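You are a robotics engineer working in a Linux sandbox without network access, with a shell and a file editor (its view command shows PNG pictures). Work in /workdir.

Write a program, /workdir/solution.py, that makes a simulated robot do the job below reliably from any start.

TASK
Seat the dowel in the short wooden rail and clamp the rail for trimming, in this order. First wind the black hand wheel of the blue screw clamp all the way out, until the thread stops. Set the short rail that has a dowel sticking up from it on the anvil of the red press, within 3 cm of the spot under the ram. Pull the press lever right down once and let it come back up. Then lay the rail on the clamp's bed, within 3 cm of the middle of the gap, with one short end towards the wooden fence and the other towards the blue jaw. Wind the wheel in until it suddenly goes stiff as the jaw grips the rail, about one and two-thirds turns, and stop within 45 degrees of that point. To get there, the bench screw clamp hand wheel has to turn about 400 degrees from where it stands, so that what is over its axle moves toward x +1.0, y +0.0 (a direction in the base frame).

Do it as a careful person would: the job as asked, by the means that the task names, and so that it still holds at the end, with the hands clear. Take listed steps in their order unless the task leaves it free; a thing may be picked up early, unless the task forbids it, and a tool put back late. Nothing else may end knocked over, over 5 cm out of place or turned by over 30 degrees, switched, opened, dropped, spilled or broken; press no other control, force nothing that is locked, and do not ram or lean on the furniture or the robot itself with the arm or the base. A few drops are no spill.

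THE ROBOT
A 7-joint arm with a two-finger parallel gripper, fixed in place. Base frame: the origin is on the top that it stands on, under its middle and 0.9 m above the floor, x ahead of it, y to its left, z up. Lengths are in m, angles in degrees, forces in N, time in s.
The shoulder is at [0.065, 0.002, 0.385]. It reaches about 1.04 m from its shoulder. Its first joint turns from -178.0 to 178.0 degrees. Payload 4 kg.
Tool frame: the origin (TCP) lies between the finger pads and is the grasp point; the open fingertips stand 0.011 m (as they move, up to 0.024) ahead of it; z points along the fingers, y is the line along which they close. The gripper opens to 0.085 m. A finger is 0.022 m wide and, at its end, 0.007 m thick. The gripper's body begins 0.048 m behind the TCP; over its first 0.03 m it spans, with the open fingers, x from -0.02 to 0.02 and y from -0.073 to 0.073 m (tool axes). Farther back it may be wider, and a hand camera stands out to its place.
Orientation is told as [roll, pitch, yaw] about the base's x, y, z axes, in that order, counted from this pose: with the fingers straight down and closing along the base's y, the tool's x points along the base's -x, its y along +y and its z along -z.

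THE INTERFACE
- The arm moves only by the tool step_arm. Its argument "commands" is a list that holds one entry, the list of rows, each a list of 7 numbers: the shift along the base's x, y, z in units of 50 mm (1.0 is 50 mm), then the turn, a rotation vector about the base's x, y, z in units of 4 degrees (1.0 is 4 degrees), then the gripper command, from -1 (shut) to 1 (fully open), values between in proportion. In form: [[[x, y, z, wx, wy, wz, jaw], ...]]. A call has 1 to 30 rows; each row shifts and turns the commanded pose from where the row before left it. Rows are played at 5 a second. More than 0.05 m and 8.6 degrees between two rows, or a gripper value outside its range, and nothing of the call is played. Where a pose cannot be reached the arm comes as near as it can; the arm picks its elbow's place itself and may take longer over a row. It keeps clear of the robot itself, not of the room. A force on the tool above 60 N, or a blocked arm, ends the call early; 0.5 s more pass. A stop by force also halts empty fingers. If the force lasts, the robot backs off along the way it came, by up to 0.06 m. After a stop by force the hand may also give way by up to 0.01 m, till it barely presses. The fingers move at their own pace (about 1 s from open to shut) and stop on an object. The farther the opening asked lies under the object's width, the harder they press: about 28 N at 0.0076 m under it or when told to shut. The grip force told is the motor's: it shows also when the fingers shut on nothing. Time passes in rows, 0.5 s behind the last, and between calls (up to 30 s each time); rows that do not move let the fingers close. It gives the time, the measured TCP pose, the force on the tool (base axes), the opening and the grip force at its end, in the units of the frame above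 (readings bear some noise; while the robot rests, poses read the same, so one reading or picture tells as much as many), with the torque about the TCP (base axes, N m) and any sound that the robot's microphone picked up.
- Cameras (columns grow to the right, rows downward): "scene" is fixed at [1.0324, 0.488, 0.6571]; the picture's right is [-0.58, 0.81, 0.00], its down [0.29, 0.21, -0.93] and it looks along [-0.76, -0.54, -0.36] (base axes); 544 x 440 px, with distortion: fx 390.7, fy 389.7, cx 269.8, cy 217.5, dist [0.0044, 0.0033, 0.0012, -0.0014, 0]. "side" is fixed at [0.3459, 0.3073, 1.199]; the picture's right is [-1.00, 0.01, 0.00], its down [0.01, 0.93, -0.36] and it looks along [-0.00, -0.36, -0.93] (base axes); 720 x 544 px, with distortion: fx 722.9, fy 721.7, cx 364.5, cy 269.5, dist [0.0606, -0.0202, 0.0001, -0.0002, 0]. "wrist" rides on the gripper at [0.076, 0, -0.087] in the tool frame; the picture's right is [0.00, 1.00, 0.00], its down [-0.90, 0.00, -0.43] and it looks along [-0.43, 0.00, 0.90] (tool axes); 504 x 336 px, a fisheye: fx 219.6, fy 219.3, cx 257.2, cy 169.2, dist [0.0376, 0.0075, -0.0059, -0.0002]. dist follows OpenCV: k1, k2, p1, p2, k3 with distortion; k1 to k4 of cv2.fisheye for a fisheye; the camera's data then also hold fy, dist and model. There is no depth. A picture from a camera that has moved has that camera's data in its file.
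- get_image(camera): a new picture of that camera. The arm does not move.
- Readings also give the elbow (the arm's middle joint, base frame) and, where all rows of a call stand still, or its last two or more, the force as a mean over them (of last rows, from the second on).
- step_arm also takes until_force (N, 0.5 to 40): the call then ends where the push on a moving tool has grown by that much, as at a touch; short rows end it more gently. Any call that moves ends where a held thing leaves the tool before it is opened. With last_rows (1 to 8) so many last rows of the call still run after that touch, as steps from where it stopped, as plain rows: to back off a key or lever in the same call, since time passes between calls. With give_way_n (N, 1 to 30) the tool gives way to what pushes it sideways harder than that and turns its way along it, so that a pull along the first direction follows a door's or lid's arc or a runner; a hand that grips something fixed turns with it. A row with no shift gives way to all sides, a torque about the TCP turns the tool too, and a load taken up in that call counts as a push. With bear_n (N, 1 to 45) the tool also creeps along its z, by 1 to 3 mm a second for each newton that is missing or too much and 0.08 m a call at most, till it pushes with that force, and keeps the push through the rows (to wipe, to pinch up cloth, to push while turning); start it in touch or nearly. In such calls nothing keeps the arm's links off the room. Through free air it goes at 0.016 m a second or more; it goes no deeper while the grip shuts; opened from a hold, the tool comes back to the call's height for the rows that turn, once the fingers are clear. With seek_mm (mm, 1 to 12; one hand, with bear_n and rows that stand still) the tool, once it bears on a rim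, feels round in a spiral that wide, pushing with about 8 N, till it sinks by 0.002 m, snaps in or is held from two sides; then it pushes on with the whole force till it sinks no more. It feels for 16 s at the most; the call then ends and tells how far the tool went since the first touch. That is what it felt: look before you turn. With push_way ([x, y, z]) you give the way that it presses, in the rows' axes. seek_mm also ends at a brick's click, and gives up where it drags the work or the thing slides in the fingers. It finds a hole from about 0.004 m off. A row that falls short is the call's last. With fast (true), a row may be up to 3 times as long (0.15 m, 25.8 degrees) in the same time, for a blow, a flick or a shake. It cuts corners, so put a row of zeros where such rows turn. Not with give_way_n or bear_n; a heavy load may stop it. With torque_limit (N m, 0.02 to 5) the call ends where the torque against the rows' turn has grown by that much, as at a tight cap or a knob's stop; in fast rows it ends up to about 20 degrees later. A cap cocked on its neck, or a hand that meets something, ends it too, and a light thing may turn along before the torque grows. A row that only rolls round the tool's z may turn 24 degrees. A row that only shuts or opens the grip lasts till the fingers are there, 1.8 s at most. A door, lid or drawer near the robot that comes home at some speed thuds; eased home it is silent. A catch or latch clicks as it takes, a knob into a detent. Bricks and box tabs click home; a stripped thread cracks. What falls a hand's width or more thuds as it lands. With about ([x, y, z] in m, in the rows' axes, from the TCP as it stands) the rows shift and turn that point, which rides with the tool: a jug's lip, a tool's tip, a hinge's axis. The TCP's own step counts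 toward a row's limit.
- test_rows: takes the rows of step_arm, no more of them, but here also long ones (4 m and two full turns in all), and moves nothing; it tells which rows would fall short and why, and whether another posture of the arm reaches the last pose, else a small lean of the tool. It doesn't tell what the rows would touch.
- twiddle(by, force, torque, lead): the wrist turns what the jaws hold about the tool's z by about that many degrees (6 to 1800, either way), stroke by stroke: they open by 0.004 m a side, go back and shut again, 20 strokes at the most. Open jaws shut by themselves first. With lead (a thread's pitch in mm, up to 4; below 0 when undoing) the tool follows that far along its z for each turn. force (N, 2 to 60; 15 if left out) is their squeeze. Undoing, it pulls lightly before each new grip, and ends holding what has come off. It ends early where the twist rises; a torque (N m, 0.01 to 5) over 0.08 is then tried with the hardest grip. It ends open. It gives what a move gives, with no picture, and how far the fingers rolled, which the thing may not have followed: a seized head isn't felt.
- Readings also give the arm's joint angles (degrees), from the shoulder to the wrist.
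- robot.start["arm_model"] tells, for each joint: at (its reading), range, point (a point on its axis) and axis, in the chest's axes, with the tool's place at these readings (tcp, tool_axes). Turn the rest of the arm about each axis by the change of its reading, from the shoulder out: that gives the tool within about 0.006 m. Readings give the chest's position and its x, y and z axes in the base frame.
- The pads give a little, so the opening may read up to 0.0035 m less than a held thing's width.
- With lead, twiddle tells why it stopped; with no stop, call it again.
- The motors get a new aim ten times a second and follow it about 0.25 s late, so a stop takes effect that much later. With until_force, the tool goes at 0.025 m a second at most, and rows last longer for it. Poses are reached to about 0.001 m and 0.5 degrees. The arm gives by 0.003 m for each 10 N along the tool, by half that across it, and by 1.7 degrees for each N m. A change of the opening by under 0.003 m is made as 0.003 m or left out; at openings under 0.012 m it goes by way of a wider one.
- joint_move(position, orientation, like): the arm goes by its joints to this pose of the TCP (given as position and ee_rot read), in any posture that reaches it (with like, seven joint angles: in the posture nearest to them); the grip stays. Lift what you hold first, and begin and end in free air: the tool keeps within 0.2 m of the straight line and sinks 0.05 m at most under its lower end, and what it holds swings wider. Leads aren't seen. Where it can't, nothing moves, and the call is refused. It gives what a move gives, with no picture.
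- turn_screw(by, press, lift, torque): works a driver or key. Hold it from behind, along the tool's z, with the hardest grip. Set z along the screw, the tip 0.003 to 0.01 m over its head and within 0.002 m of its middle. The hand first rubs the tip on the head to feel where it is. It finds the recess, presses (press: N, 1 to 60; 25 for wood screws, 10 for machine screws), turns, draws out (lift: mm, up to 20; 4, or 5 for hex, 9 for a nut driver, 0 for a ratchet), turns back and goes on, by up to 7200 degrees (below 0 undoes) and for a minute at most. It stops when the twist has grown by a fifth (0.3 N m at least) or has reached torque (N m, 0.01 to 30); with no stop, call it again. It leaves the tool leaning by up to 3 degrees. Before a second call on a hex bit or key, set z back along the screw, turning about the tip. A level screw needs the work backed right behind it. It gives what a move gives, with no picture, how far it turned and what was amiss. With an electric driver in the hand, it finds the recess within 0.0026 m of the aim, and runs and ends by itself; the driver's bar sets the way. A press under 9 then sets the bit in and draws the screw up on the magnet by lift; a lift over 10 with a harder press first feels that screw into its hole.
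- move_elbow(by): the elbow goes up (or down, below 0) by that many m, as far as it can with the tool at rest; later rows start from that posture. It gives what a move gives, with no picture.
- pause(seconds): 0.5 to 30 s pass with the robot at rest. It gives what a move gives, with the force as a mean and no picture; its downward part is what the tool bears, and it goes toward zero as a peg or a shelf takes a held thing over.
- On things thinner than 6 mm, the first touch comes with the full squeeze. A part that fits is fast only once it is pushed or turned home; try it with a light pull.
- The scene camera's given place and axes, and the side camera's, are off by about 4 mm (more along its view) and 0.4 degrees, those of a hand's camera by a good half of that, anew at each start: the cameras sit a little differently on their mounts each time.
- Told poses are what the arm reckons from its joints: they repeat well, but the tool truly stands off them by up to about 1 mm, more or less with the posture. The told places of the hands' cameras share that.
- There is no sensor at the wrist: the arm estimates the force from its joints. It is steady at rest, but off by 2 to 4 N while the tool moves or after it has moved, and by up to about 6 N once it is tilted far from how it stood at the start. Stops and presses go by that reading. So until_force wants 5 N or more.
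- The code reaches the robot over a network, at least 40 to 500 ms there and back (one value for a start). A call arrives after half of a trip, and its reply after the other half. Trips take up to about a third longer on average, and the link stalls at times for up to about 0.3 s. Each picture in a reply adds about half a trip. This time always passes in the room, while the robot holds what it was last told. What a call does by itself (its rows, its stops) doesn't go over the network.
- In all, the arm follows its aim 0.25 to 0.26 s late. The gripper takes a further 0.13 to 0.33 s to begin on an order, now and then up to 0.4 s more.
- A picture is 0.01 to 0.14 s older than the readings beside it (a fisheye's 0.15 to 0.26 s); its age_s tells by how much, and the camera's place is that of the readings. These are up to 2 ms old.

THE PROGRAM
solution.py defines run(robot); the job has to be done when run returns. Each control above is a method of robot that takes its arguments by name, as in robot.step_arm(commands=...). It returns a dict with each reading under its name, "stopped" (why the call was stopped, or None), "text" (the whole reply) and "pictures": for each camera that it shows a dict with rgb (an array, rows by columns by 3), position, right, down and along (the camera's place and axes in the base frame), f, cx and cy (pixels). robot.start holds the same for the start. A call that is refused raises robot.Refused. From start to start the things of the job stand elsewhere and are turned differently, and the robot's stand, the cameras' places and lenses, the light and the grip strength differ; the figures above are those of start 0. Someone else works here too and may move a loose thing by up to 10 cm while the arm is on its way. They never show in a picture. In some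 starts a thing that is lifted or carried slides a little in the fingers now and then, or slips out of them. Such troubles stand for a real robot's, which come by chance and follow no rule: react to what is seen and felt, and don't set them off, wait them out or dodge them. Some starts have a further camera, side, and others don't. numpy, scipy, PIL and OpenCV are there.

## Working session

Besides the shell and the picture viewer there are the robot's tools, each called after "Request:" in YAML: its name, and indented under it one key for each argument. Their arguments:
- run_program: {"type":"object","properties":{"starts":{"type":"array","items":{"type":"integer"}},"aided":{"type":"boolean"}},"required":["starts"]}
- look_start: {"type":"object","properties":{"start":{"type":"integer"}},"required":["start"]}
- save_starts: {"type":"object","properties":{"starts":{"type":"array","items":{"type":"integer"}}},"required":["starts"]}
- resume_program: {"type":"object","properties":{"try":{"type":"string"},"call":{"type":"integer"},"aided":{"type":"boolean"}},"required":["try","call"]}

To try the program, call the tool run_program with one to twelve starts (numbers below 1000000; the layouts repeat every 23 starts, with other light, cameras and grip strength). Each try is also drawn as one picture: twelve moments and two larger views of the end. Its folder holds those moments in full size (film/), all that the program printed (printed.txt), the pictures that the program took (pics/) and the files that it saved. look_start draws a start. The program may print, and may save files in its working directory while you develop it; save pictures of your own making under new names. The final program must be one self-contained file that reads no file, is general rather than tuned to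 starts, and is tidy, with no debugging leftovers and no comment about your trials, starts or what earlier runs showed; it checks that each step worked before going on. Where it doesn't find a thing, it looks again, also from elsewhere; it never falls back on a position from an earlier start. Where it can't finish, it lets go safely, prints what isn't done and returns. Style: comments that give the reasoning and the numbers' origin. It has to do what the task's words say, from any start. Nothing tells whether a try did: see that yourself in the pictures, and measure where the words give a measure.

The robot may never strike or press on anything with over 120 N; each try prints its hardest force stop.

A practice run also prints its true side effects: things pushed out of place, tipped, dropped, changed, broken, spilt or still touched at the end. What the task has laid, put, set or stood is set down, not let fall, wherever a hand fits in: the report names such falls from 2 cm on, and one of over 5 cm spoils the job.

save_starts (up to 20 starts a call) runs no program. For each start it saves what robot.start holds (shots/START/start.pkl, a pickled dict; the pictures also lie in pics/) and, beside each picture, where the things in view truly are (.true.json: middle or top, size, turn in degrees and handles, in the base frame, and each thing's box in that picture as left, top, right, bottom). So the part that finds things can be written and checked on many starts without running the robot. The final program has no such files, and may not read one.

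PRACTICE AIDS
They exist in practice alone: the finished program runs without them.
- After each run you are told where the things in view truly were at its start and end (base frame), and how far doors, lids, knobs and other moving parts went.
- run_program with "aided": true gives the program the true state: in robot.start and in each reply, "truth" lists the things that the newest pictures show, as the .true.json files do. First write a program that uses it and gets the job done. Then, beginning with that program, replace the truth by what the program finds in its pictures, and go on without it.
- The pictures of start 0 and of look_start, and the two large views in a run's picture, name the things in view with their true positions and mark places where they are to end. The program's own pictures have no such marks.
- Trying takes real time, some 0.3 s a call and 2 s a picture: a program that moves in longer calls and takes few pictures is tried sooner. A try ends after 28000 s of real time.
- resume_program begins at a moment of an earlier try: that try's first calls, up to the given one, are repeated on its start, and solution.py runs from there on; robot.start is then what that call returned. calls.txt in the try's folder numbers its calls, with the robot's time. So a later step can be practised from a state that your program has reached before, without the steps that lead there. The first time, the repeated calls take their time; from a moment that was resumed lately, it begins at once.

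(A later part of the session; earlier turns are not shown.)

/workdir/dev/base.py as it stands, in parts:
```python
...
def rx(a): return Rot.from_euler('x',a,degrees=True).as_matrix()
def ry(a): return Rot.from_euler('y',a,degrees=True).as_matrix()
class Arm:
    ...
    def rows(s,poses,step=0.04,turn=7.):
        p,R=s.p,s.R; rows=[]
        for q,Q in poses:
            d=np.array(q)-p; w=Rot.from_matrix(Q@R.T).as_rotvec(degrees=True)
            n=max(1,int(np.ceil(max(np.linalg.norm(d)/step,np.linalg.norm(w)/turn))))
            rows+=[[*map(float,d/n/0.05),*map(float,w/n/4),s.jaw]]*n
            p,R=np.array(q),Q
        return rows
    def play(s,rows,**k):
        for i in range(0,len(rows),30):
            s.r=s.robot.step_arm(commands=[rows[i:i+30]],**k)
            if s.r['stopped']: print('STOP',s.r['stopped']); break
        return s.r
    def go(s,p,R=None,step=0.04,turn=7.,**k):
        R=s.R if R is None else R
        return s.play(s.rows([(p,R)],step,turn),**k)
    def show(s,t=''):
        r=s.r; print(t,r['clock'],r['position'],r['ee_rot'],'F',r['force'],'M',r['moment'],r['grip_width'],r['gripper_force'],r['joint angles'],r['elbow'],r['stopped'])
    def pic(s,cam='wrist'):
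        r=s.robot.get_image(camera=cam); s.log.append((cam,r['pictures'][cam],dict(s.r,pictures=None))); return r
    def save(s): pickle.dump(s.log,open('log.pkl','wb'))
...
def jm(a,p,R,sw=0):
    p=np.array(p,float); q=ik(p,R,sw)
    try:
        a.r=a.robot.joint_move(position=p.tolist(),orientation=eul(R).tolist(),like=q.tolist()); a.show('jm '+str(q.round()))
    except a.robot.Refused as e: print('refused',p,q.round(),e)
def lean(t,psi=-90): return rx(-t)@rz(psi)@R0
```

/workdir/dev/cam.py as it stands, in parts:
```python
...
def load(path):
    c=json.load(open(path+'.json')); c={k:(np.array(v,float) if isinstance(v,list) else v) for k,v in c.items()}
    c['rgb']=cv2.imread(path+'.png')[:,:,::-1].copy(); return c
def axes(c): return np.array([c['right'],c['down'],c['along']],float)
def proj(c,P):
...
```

View /workdir/dev/z.png

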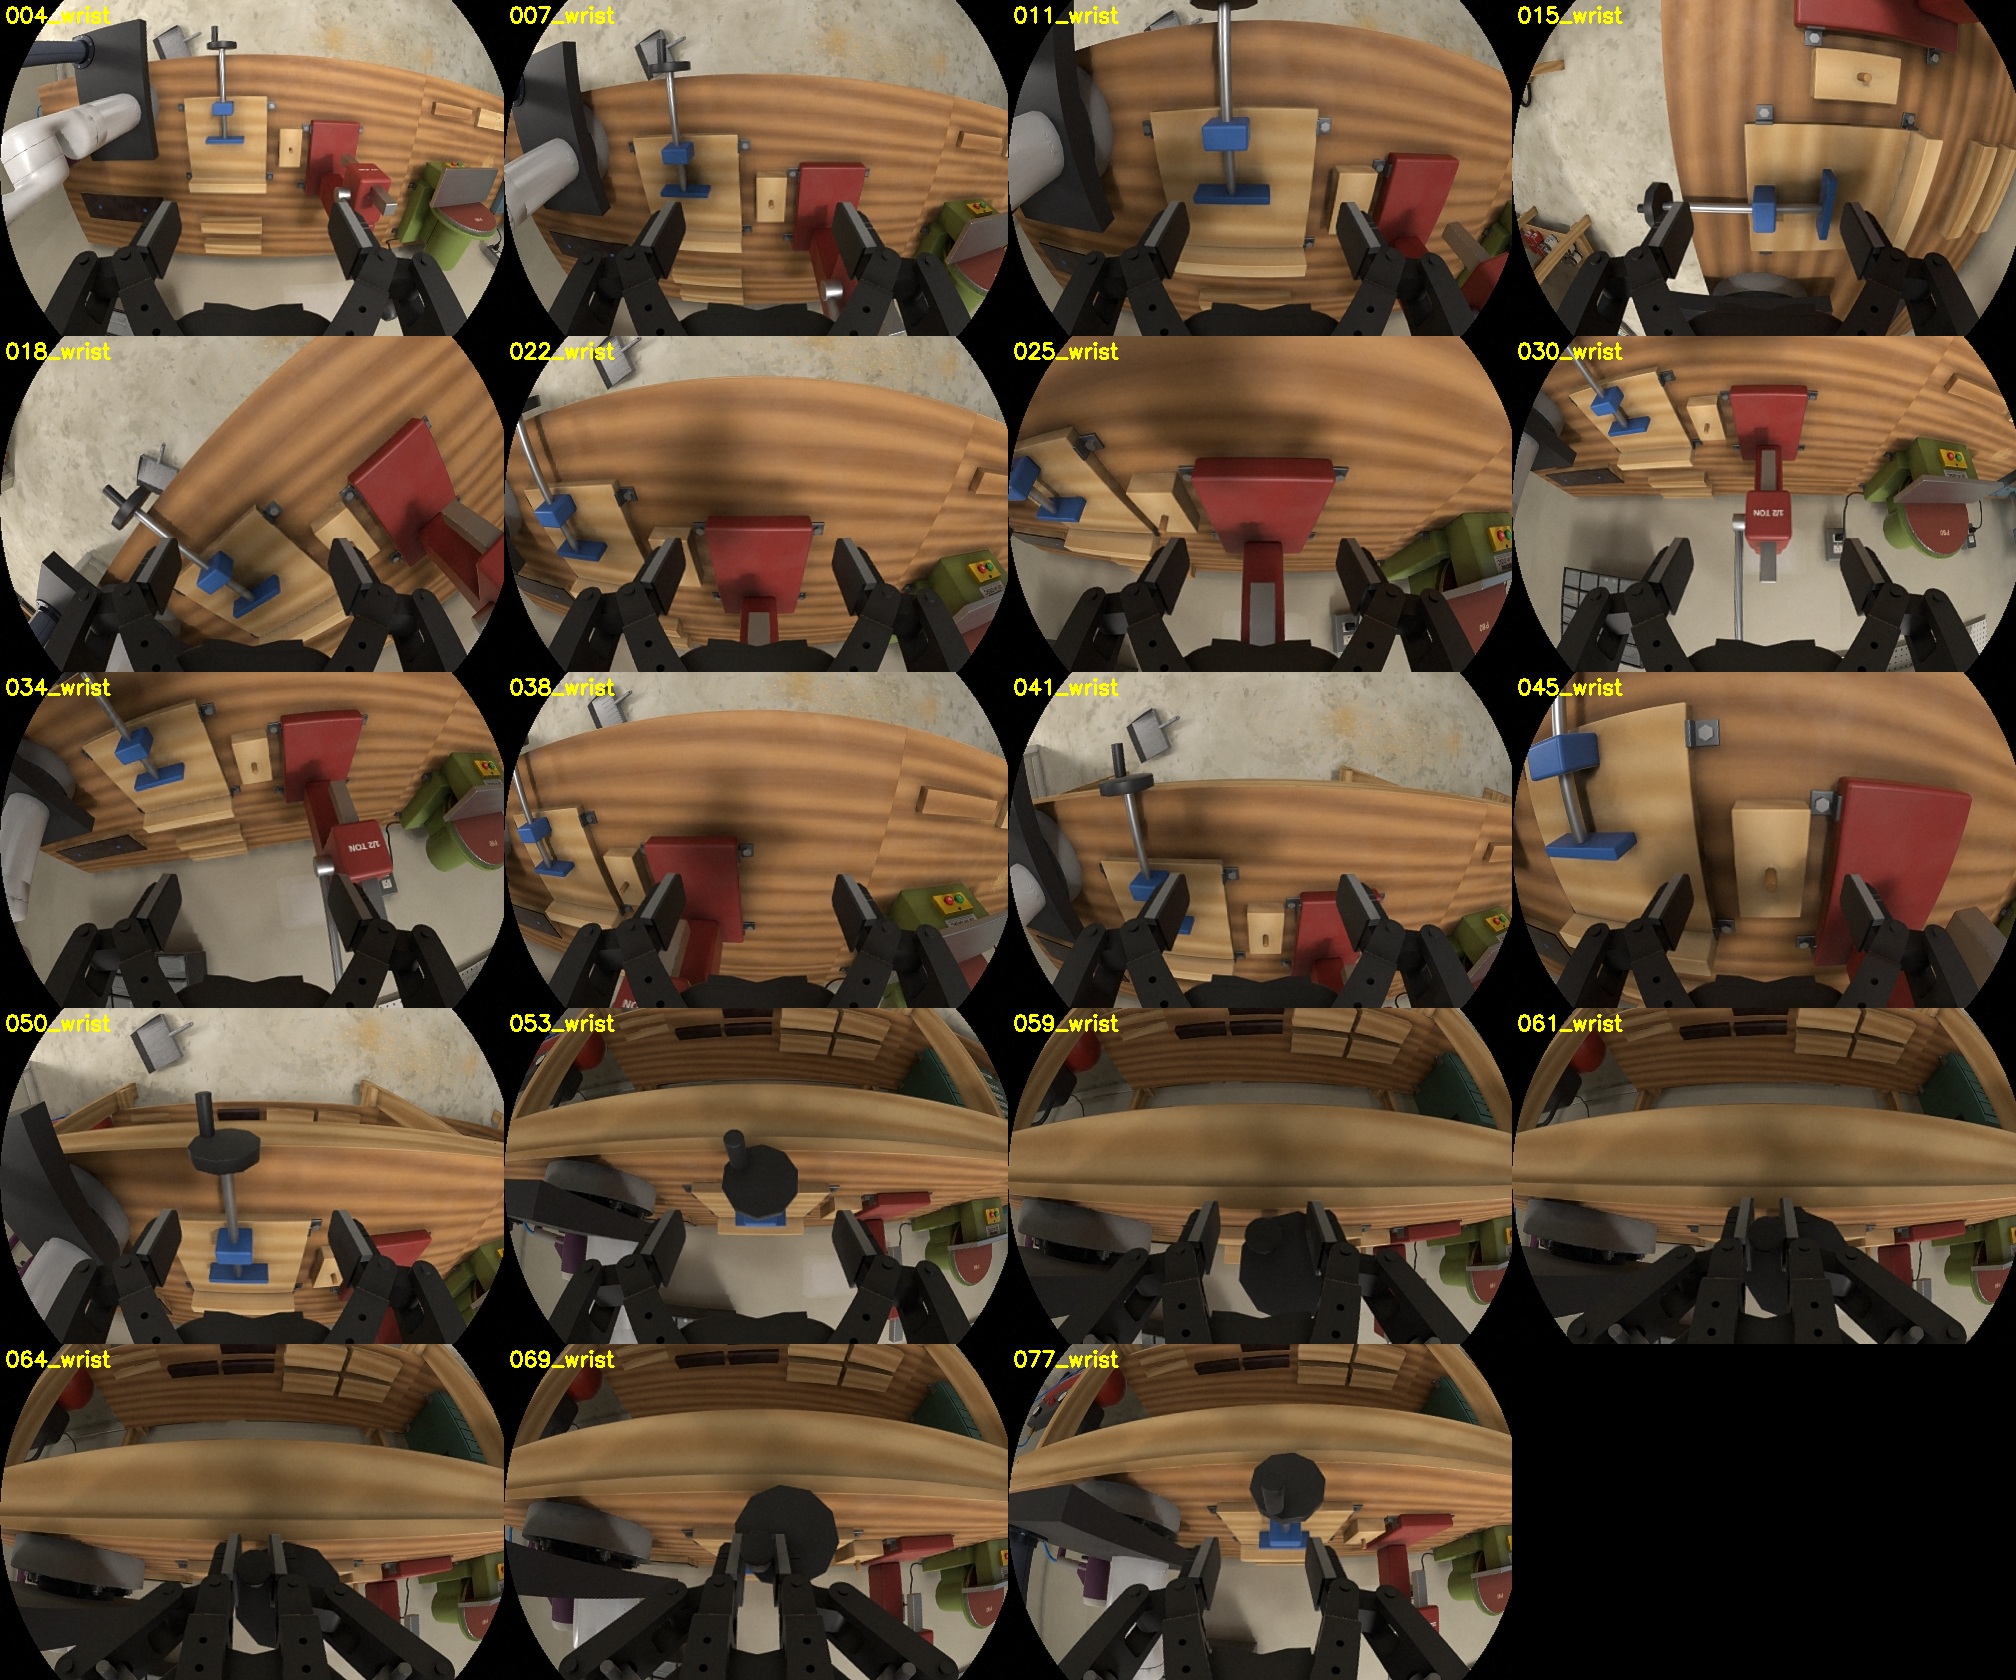

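```bash
cd /workdir/dev; cat > fitdim.py <<'E'
import numpy as np, cv2, glob, sys, pickle
from cam import *
from scipy.spatial.transform import Rotation as Rot
from scipy.ndimage import map_coordinates
np.set_printoptions(precision=4,suppress=True,linewidth=160)
D=dict(bx=.11,by0=-.25,by1=.008,fy=-.225,fz=.06,jx=.05,jy0=-.108,jy1=-.096,jz0=.02,jz1=.058,nx=.025,ny0=-.033,ny1=-.003,nz=.066,sr=.007,
 wy0=.127,wy1=.145,wr=.038,pr=.008,py=.19,px=.065,py0=-.277,py1=-.055,cx=.03,cy0=-.27,cy1=-.2,cz=.27,hx=.035,hy1=-.095,hz0=.195,hz1=.265,rx=.011,rz0=.115,rz1=.325,
 ur=.016,ux=.535,lr=.007,prr=.005,hrr=.006,nrr=.003,
 m0=0,m1=0,m2=0,m3=0,m4=0,m5=0)
def model(d):
    g=type('g',(),d)
    B=[((.3-g.bx,g.by0,0),(.3+g.bx,g.by1,.018),0),((.3-g.bx,g.by0,.018),(.3+g.bx,g.fy,g.fz),0),
       ((.3-g.jx,g.jy0,g.jz0),(.3+g.jx,g.jy1,g.jz1),.001),((.3-g.nx,g.ny0,.018-.003),(.3+g.nx,g.ny1,g.nz),g.nrr),
       ((.6-g.px,g.py0,0),(.6+g.px,g.py1,.03),g.prr),((.6-g.cx,g.cy0,.02),(.6+g.cx,g.cy1,g.cz),g.hrr),((.6-g.hx,g.cy1,g.hz0),(.6+g.hx,g.hy1,g.hz1),g.hrr),
       ((.6-g.rx,-.12-g.rx,g.rz0),(.6+g.rx,-.12+g.rx,g.rz1),0.001),((.444,-.183,0),(.504,-.073,.03),0)]
    C=[((.3,g.jy1,.042),(.3,g.wy0,.042),g.sr),((.3-.0199,g.wy1,.042-.0167),(.3-.0199,g.py,.042-.0167),g.pr),((g.ux,-.15,.23),(.565,-.15,.23),g.ur),((.55,-.153,.25),(.55,-.175,.42),g.lr)]
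    return B,C,g
def samples(d,eye,n=10):
    B,C,g=model(d); P=[];T=[];V=[];own=[]
    t=((np.arange(n)+.5)/n*.84+.08)[:,None]
    for k,(lo,hi,r) in enumerate(B):
        lo=np.array(lo)+r;hi=np.array(hi)-r
        for ax in range(3):
            u,v=(ax+1)%3,(ax+2)%3
            for su in(-1,1):
                for sv in(-1,1):
                    a=lo.copy(); a[u]=hi[u] if su>0 else lo[u]; a[v]=hi[v] if sv>0 else lo[v]; b=a.copy(); b[ax]=hi[ax]
                    e=np.eye(3)[ax]; out=np.eye(3)[u]*su+np.eye(3)[v]*sv
                    fu=(eye[u]-a[u])*su>r; fv=(eye[v]-a[v])*sv>r
                    nn=np.cross(e,eye-a); nn/=np.linalg.norm(nn); nn*=np.sign(nn@out)
                    P.append(a+t*(b-a)+r*nn);T+=[e]*n;V+=[(fu!=fv) or (fu and fv and r==0)]*n;own+=[k]*n
    for a,b,r in C:
        a,b=np.array(a),np.array(b); e=(b-a)/np.linalg.norm(b-a); nn=np.cross(e,eye-a); nn/=np.linalg.norm(nn)
        for s in(-1,1): P.append(a+t*(b-a)+s*r*nn);T+=[e]*n;V+=[True]*n;own+=[-1]*n
    for y,sg in((g.wy0,-1),(g.wy1,1)):
        for k in range(12):
            an=np.radians(40+30*k+np.array([0,30])+PH); q=np.c_[.3-g.wr*np.cos(an),[y,y],.042-g.wr*np.sin(an)]
            e=(q[1]-q[0])/np.linalg.norm(q[1]-q[0]); m=q.mean(0); no=m-[.3,y,.042]
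            P.append(q[0]+np.array([[.3],[.7]])*(q[1]-q[0]));T+=[e]*2;V+=[((eye-m)@no>0)!=((eye[1]-y)*sg>0)]*2;own+=[-2]*2
    return np.vstack(P),np.array(T),np.array(V),np.array(own)
PH=0
def hidden(P,own,eye,d):
    B,C,g=model(d); H=np.zeros(len(P),bool); dd=eye-P
    for k,(lo,hi,r) in enumerate(B+[((.262,g.wy0,.004),(.338,g.wy1,.08),0)]):
        if k==len(B): k=-2
        t0=(np.array(lo)-.0005-P)/(dd+1e-12);t1=(np.array(hi)+.0005-P)/(dd+1e-12)
        a=np.minimum(t0,t1).max(1);b=np.maximum(t0,t1).min(1)
        H|=(a<b)&(b>0.02)&(a<1)&(own!=k)
    return H
def cam2(c,d):
    A=axes(c); m=np.array([d[f'm{i}'] for i in range(6)]); c=dict(c)
    c['position']=c['position']+m[:3]@A; A=Rot.from_rotvec(m[3:]).as_matrix()@A
    c['right'],c['down'],c['along']=A; return c
def free(uv):
    x=np.abs(uv[:,0]-252);y=uv[:,1]
    return (y>4)&(y<296)&(np.hypot(x,y-168)<245)&~((x>70)&(x<125)&(y>195))&~((x>70)&(y>238))
cams=[load(f[:-4]) for f in sorted(glob.glob('../runs/005_start0/pics/*wrist.png'))[1:15]]
for c in cams: c['L']=cv2.GaussianBlur(np.log(c['rgb']+12.).astype(np.float32),(0,0),0.7)
def measure(c,d,w):
    k=cam2(c,d); P,T,V,own=samples(d,k['position']); uv=proj(k,P); tt=proj(k,P+1e-3*T)-uv
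    ln=np.linalg.norm(tt,axis=1); tt/=ln[:,None]; nn=tt[:,::-1]*[1,-1]
    ok=np.flatnonzero(V&~hidden(P,own,k['position'],d)&free(uv)&(ln>.15))
    s=np.arange(-w-1,w+1.01,.5); G=0
    for o in(-1.5,0,1.5):
        X=uv[ok,None]+s[None,:,None]*nn[ok,None]+o*tt[ok,None]
        G=G+np.stack([map_coordinates(c['L'][...,ch],[X[...,1],X[...,0]],order=1) for ch in range(3)],-1)/3
    G=G[:,2:]-G[:,:-2]; G=np.sqrt(G.mean(-1)**2+3*G.var(-1)*3); s=s[1:-1]
    i=np.argmax(G[:,1:-1],1)+1; r=np.arange(len(ok)); a,b,cc=G[r,i-1],G[r,i],G[r,i+1]
    good=(b>a)&(b>cc)&(b>.04); off=s[i]+.25*(a-cc)/(a-2*b+cc-1e-9)
    ok=ok[good]; return ok,uv[ok]+off[good,None]*nn[ok],nn[ok]
def resid(d,M):
    out=[]
    for c,(ok,t,nn) in zip(cams,M):
        k=cam2(c,d); out.append(((proj(k,samples(d,k['position'])[0][ok])-t)*nn).sum(1))
    return np.concatenate(out)
if __name__=='__main__':
    d=dict(D); keys=list(d)
    for w,ks in((6,keys[-6:]),(5,keys),(4,keys),(3,keys),(2,keys),(2,keys)):
        M=[measure(c,d,w) for c in cams]; r=resid(d,M)
        J=np.array([(resid({**d,k:d[k]+1e-4},M)-r)/1e-4 for k in ks]).T; x=np.zeros(len(ks))
        for it in range(8):
            W=1/(1+((r+J@x)/(w/5))**2); x=-np.linalg.solve(J.T@(J*W[:,None])+np.eye(len(ks))*3e4,J.T@(W*r))
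        for k,v in zip(ks,x): d[k]+=v
        print(w,len(r),np.median(np.abs(r+J@x)))
    print({k:round(float(v),4) for k,v in d.items()}); pickle.dump(d,open('dims.pkl','wb'))
    ims=[]
    for i in (2,6,7,8,11,12):
        c=cams[i];k=cam2(c,d); im=cv2.resize(c['rgb'][:,:,::-1],None,fx=2,fy=2,interpolation=cv2.INTER_CUBIC)
        P,T,V,own=samples(d,k['position']); uv=proj(k,P)
        for u in uv[V&~hidden(P,own,k['position'],d)]: cv2.circle(im,tuple(np.round(u*2+.5).astype(int)),1,(0,255,0),-1)
        ims.append(im)
    cv2.imwrite('z.png',np.vstack([np.hstack(ims[i:i+2]) for i in(0,2,4)]))
E
time python3 fitdim.py
```

```text
6 4834 1.0485675183871699
5 4938 0.35528085067922266
4 4956 0.3428330217805281
3 4916 0.33051404838889914
2 4869 0.3061133694426348
2 4881 0.3049742629328075
{'bx': 0.1092, 'by0': -0.2492, 'by1': 0.0085, 'fy': -0.2204, 'fz': 0.0598, 'jx': 0.0489, 'jy0': -0.1053, 'jy1': -0.0944, 'jz0': 0.0205, 'jz1': 0.055, 'nx': 0.0255, 'ny0': -0.0309, 'ny1': 0.0004, 'nz': 0.0686, 'sr': 0.0065, 'wy0': 0.1312, 'wy1': 0.1452, 'wr': 0.0352, 'pr': 0.0076, 'py': 0.1901, 'px': 0.0694, 'py0': -0.2792, 'py1': -0.0503, 'cx': 0.0293, 'cy0': -0.2789, 'cy1': -0.2057, 'cz': 0.2688, 'hx': 0.0342, 'hy1': -0.0966, 'hz0': 0.1907, 'hz1': 0.2693, 'rx': 0.012, 'rz0': 0.1107, 'rz1': 0.3284, 'ur': 0.0153, 'ux': 0.535, 'lr': 0.0073, 'prr': 0.0052, 'hrr': 0.0055, 'nrr': 0.0112, 'm0': 0.0018, 'm1': 0.0011, 'm2': 0.0021, 'm3': -0.003, 'm4': -0.0053, 'm5': 0.0024}
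real	0m21.317s
user	0m20.:00s
sys	0m0.256s
```

View /workdir/dev/z.png

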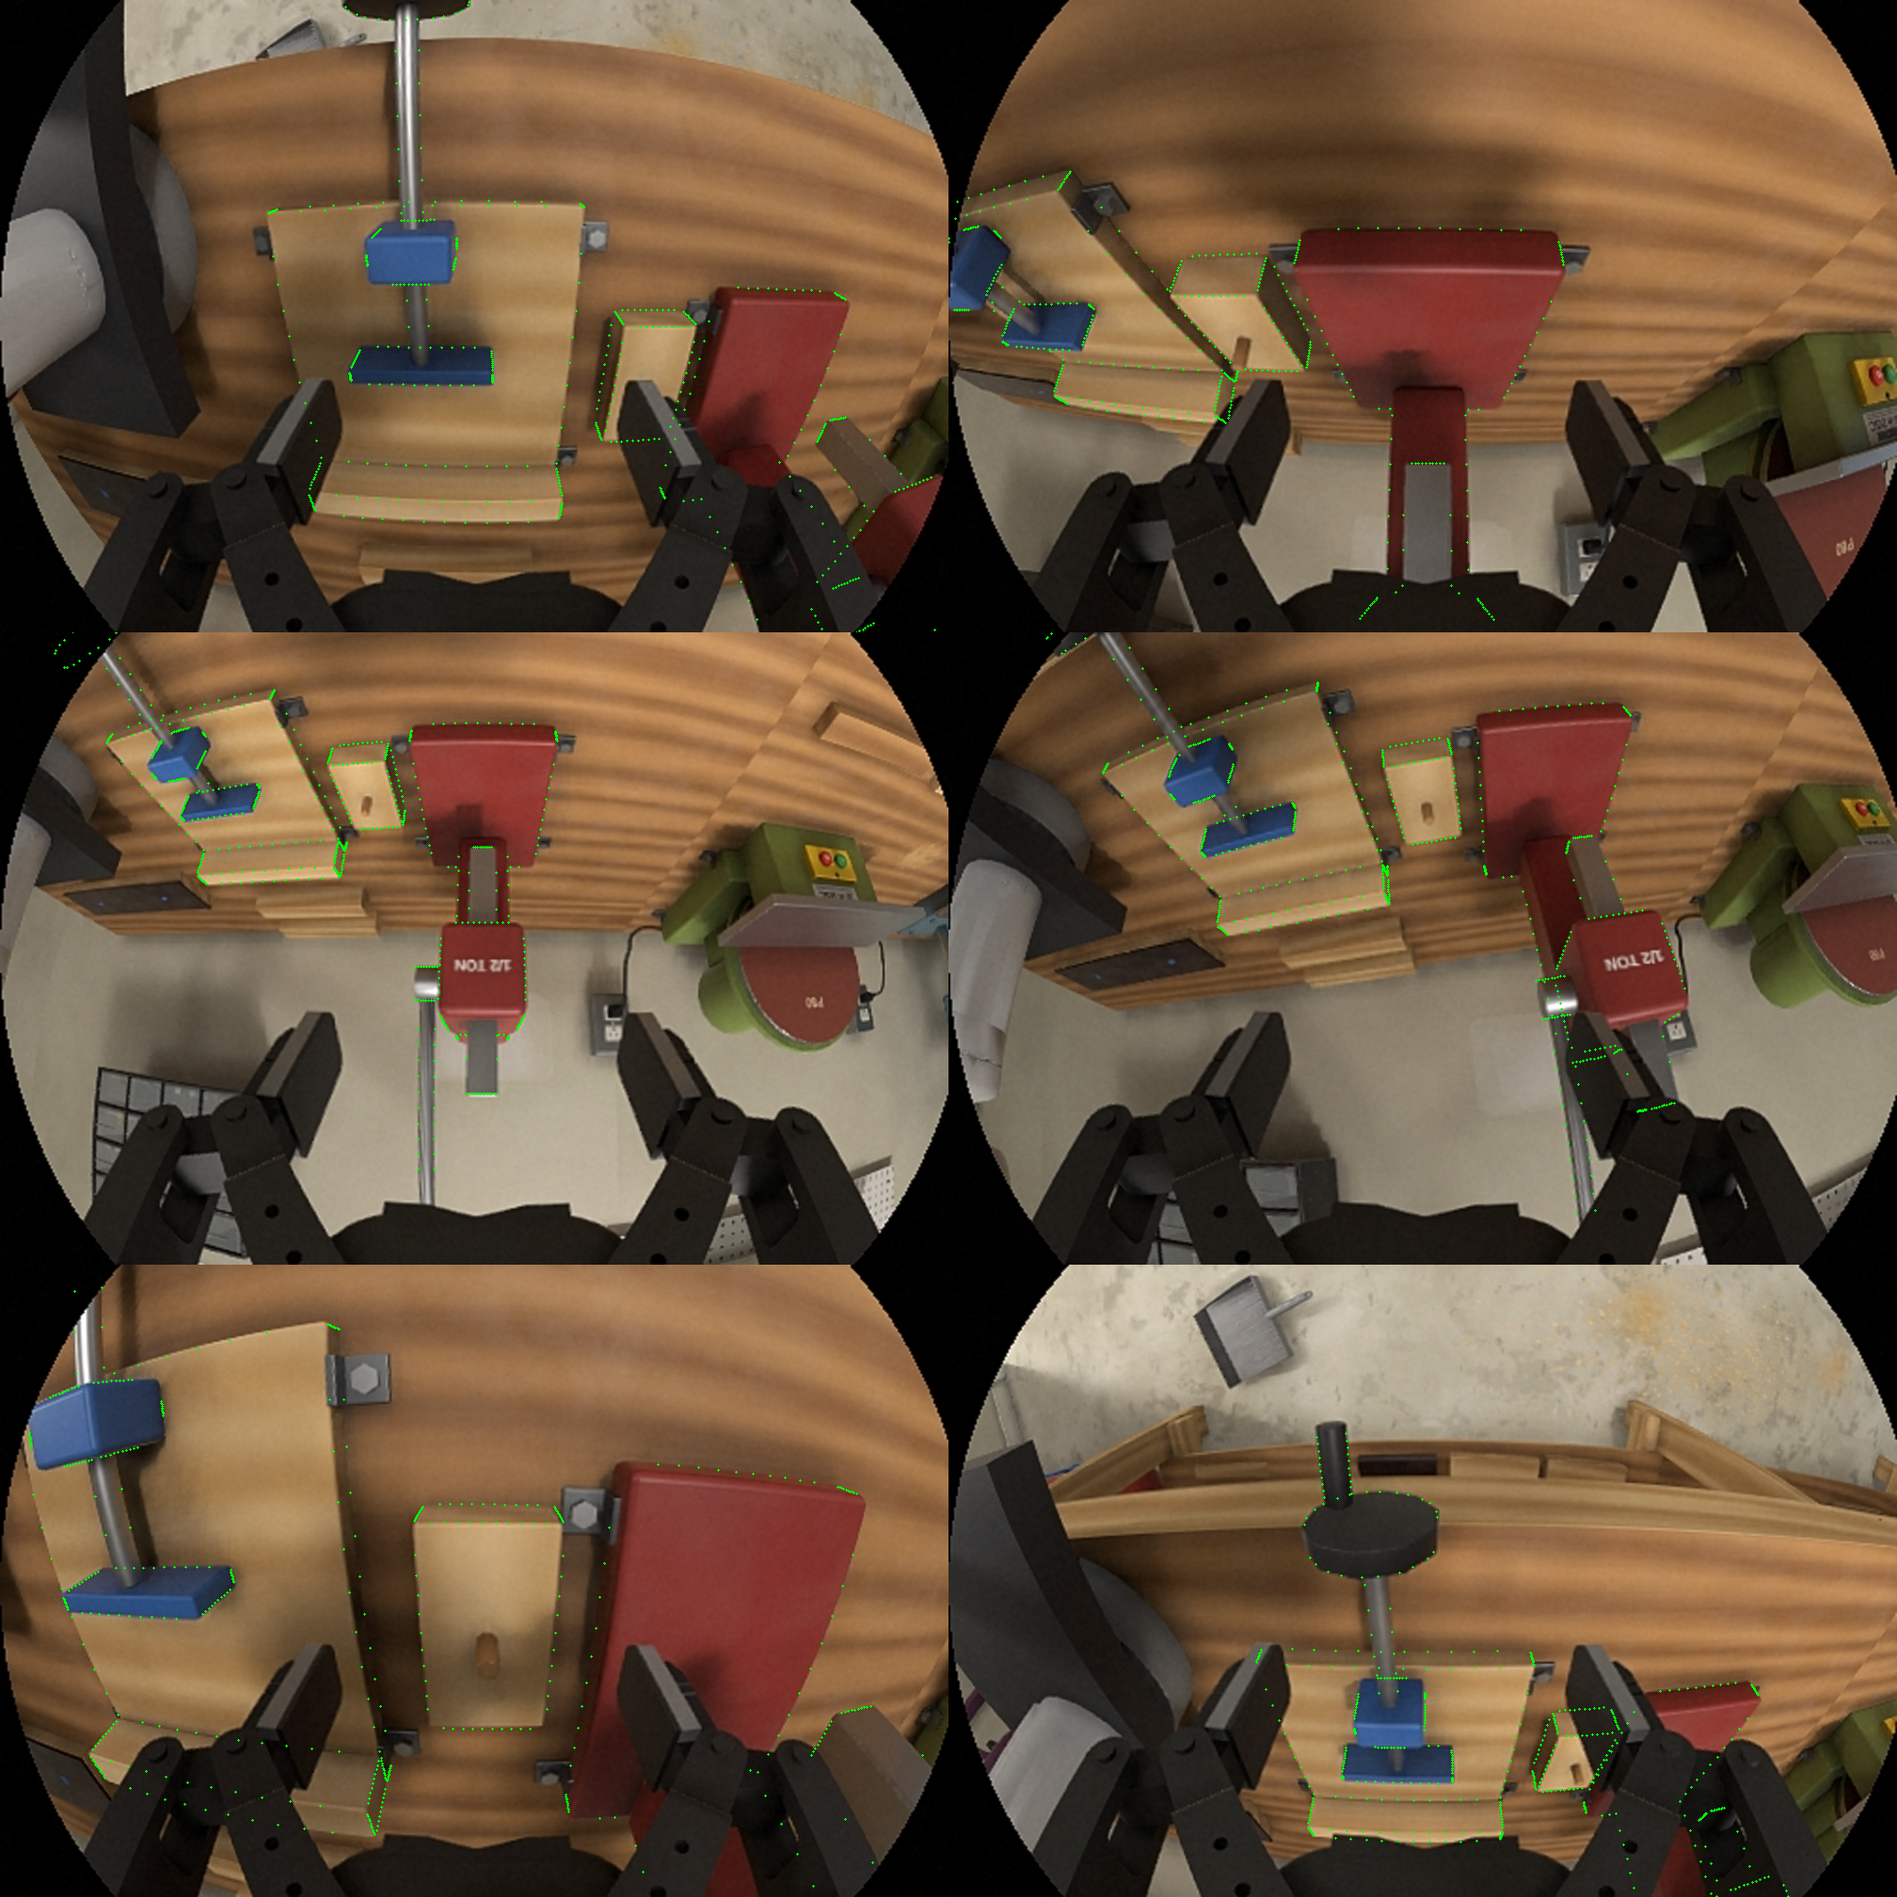

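```bash
cd /workdir; cat dev/base.py > solution.py; cat >> solution.py <<'E'
def run(robot):
    a=Arm(robot)
    def tr():
        r=robot.get_image(camera='side')
        print('   truth',[(t['name'][-12:],t.get('now'),t.get('centre')) for t in r['truth'] if any(k in t['name'] for k in('wheel','rail','dowel'))])
    def jaw(j):
        a.jaw=j; a.play([[0,0,0,0,0,0,j]])
    beta=15
    def wp(phi,th):
        R=ry(phi)@lean(beta); c=np.array([0.3,0.138+0.004+0.008*(400-th)/360,0.042])
        return c-0.006*R[:,2],R
    p,R=wp(0,400)
    jm(a,p-0.1*R[:,2],R); a.go(p,R,step=0.025); a.show('at'); a.pic()
    th=400
    for k in range(7):
        jaw(-1); a.show('grip')
        if k<2 or k==6:
            for ph in range(10,61,10):
                a.play(a.rows([wp(ph-5,th-ph+5),wp(ph,th-ph)])); a.show(f' {k} {ph}')
                if abs(a.r['moment'][1])>1.2 or a.r['stopped']: break
        else:
            a.play(a.rows([wp(ph,th-ph) for ph in range(5,61,5)]),torque_limit=0.5); a.show(f' {k} tl')
        if k in(0,6): a.pic(); a.pic('scene')
        tr()
        th=max(th-60,0)
        ph=np.degrees(np.arctan2(-a.R[0,2],-a.R[2,2]))
        jaw(1)
        a.play(a.rows([wp(x,th) for x in np.linspace(ph,0,9)[1:]],turn=8.4)); a.show('back')
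    a.go(a.p-0.12*a.R[:,2]); tr()
    # rail
    R=lean(30); g=np.array([0.474,-0.128+0.035,0.021])
    a.jaw=0.8
    jm(a,g+[0,0.03,0.15],R); a.pic(); a.go(g+[0,0.02,0.05],R); a.pic(); a.go(g,R,step=0.02); a.show('rail'); a.pic()
    jaw(-1); a.show('grip'); a.pic()
    a.go(g+[0,0,0.042],R,step=0.02); a.show('lift'); a.pic()
    g=np.array([0.6,-0.12+0.035,0.051])
    a.go(g+[0,0.04,0.012],R,step=0.025); a.show('front'); a.pic()
    a.go(g+[0,0,0.012],R,step=0.02); a.show('in'); a.pic(); a.pic('scene')
    a.go(g+[0,0,-0.006],R,step=0.004,until_force=6); a.show('down'); print(a.r['text'])
    jaw(1); a.go(g+[0,0.07,0.05],R); a.pic(); tr()
    # lever
    piv=np.array([0.55,-0.15,0.23]); ball=lambda t: piv+rx(-t)@[0,-0.027,0.21]
    a.go([0.55,0.05,0.2]); jm(a,[0.52,0.02,0.5],lean(10)); a.pic()
    L=lambda t:(ball(t),lean(10+t*0.0))
    a.go(ball(0)+[0,0.03,0.07],L(0)[1]); a.pic(); a.go(*L(0),step=0.025); a.show('ball'); a.pic()
    jaw(-1); a.show('grip'); a.pic(); a.pic('scene')
    t=0
    while t<104:
        t+=10 if t<40 else 4
        a.play(a.rows([L(t-2),L(t)],step=0.02)); a.show(f'lever {t}')
        if t in(40,60,72,80,88,96): tr()
        if a.r['stopped'] or np.linalg.norm(a.r['force'])>40: break
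    tr(); a.pic(); a.pic('scene')
    a.play(a.rows([L(x) for x in np.linspace(t,0,15)[1:]])); a.show('up')
    jaw(1); a.go(a.p+[0,0.03,0.07]); tr()
    a.save()
E
```

```text
(no output)
```

Request:
run_program:
  starts: [0]
  aided: true

```text
start 0: the program ran to its end; ended at 130 s after 109 calls; force stops 0; side effects: none; picture: runs/006_start0/film.png
truly, at the start (base frame, m): bench screw clamp hand wheel middle [0.297, 0.142, 0.04], turned to 400.0 degrees (shut 0.0, open 1800.0); rail with a started dowel middle [0.474, -0.128, 0.015], turned 90.0 degrees; press anvil top [0.6, -0.12, 0.03], turned 180.0 degrees; dowel press lever middle [0.551, -0.165, 0.348], turned to -0.0 degrees (shut 0.0, open 100.0); clamp bed top [0.3, -0.165, 0.018], turned 180.0 degrees; dowel press ram middle [0.6, -0.12, 0.22], slid to -0.0 (shut 0.0, open 0.056)
truly, at the end (base frame, m): bench screw clamp hand wheel middle [0.303, 0.148, 0.041], turned to 167.8 degrees (shut 0.0, open 1800.0); rail with a started dowel middle [0.601, -0.12, 0.045], turned 90.0 degrees; press anvil top [0.6, -0.12, 0.03], turned 180.0 degrees; dowel press lever middle [0.551, -0.165, 0.348], turned to -0.0 degrees (shut 0.0, open 100.0); clamp bed top [0.3, -0.165, 0.018], turned 180.0 degrees; dowel press ram middle [0.6, -0.12, 0.22], slid to 0.0 (shut 0.0, open 0.056); beech dowel middle [0.601, -0.12, 0.061], slid to 0.0059 (shut 0.0, open 0.016)
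truly, parts that move: bench screw clamp hand wheel turns from 0 (shut) to 1800 (open) degrees: 400 at the start, 139.8 to 401.1 on the way, 167.8 at the end; dowel press lever turns from 0 (shut) to 100 (open) degrees: -0 at the start, -0 to 61 on the way, -0 at the end; dowel press ram slides from 0 (shut) to 56 (open) mm: -0 at the start, -0 to 34.2 on the way, 0 at the end; bench screw clamp jaw slides from 0 (shut) to 40 (open) mm: 8.9 at the start, 3.1 to 8.9 on the way, 3.7 at the end; beech dowel slides from 0 (shut) to 16 (open) mm: 0 at the start, 0 to 5.9 on the way, 5.9 at the end
8] [0.238, 0.001, 0.7661] None
   truth [('p hand wheel', 167.8, [0.303, 0.148, 0.041]), ('tarted dowel', None, [0.601, -0.12, 0.045]), (' press lever', 36.2, [0.551, -0.093, 0.334]), ('el press ram', 0.0203, [0.6, -0.12, 0.2]), ('beech dowel', 0.0, [0.601, -0.12, 0.067])]
lever 44 115.8 [0.5496, -0.0234, 0.4007] [-0.2, -10.1, -90.0] F [-7.7, -7.0, 0.6] M [-0.03, -0.59, -0.12] 0.0316 14.4 [3.5, 25.7, 0.0, 75.0, 10.2, 80.2, 84.7] [0.2431, 0.0061, 0.764] None
lever 48 116.8 [0.5498, -0.0113, 0.3922] [0.0, -10.0, -89.9] F [-10.0, -5.1, 1.0] M [0.29, -0.59, 0.11] 0.0316 14.0 [4.7, 26.0, -0.3, 76.1, 10.3, 79.0, 83.1] [0.2438, 0.0098, 0.763] None
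lever 52 117.8 [0.5499, 0.0006, 0.3831] [0.1, -10.0, -89.8] F [-10.8, -3.1, 2.7] M [0.0, -0.58, 0.13] 0.0319 14.3 [5.9, 26.4, -0.5, 77.2, 10.4, 77.6, 81.4] [0.246, 0.0139, 0.7618] None
lever 56 118.7 [0.5503, 0.0105, 0.3746] [0.4, -10.0, -89.8] F [-11.6, -1.6, 10.7] M [0.05, -0.67, 0.05] 0.0319 14.4 [6.9, 26.7, -0.7, 78.4, 10.6, 76.1, 80.0] [0.2481, 0.017, 0.7609] None
lever 60 119.7 [0.552, 0.0177, 0.3669] [0.9, -9.8, -90.5] F [-10.9, -3.9, 24.3] M [0.21, -0.45, 0.19] 0.0329 12.7 [7.5, 27.0, -0.8, 79.2, 10.6, 74.6, 78.4] [0.2499, 0.02, 0.76] None
   truth [('p hand wheel', 167.8, [0.303, 0.148, 0.041]), ('tarted dowel', None, [0.601, -0.12, 0.045]), (' press lever', 52.2, [0.551, -0.066, 0.314]), ('el press ram', 0.0292, [0.6, -0.12, 0.191]), ('beech dowel', 0.0009, [0.601, -0.12, 0.066])]
lever 64 120.8 [0.5518, 0.0325, 0.3507] [0.2, -10.4, -89.9] F [-7.2, 5.1, 30.3] M [-0.31, -0.27, -0.09] 0.0335 11.9 [10.7, 28.5, 1.0, 80.1, 10.3, 73.3, 77.2] [0.2578, 0.0319, 0.755] None
lever 68 121.8 [0.5518, 0.0427, 0.3383] [0.2, -10.1, -89.7] F [-5.6, 15.8, 36.6] M [-0.73, -0.24, -0.04] 0.0335 11.9 [11.4, 29.2, 0.7, 81.1, 10.2, 71.6, 76.1] [0.262, 0.035, 0.7518] None
   truth [('p hand wheel', 167.8, [0.303, 0.148, 0.041]), ('tarted dowel', None, [0.601, -0.12, 0.045]), (' press lever', 61.0, [0.551, -0.054, 0.301]), ('el press ram', 0.0342, [0.6, -0.12, 0.186]), ('beech dowel', 0.0058, [0.601, -0.12, 0.061])]
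up 125.6 [0.5495, -0.1842, 0.4339] [-0.4, -9.1, -90.0] F [-3.2, 8.0, 24.5] M [0.27, -0.11, 0.06] 0.0316 20.0 [-14.0, 27.7, 2.7, 65.5, 7.7, 84.6, 105.8] [0.2489, -0.0529, 0.7571] None
   truth [('p hand wheel', 167.8, [0.303, 0.148, 0.041]), ('tarted dowel', None, [0.601, -0.12, 0.045]), (' press lever', -0.0, [0.551, -0.165, 0.348]), ('el press ram', 0.0, [0.6, -0.12, 0.22]), ('beech dowel', 0.0059, [0.601, -0.12, 0.061])]
```

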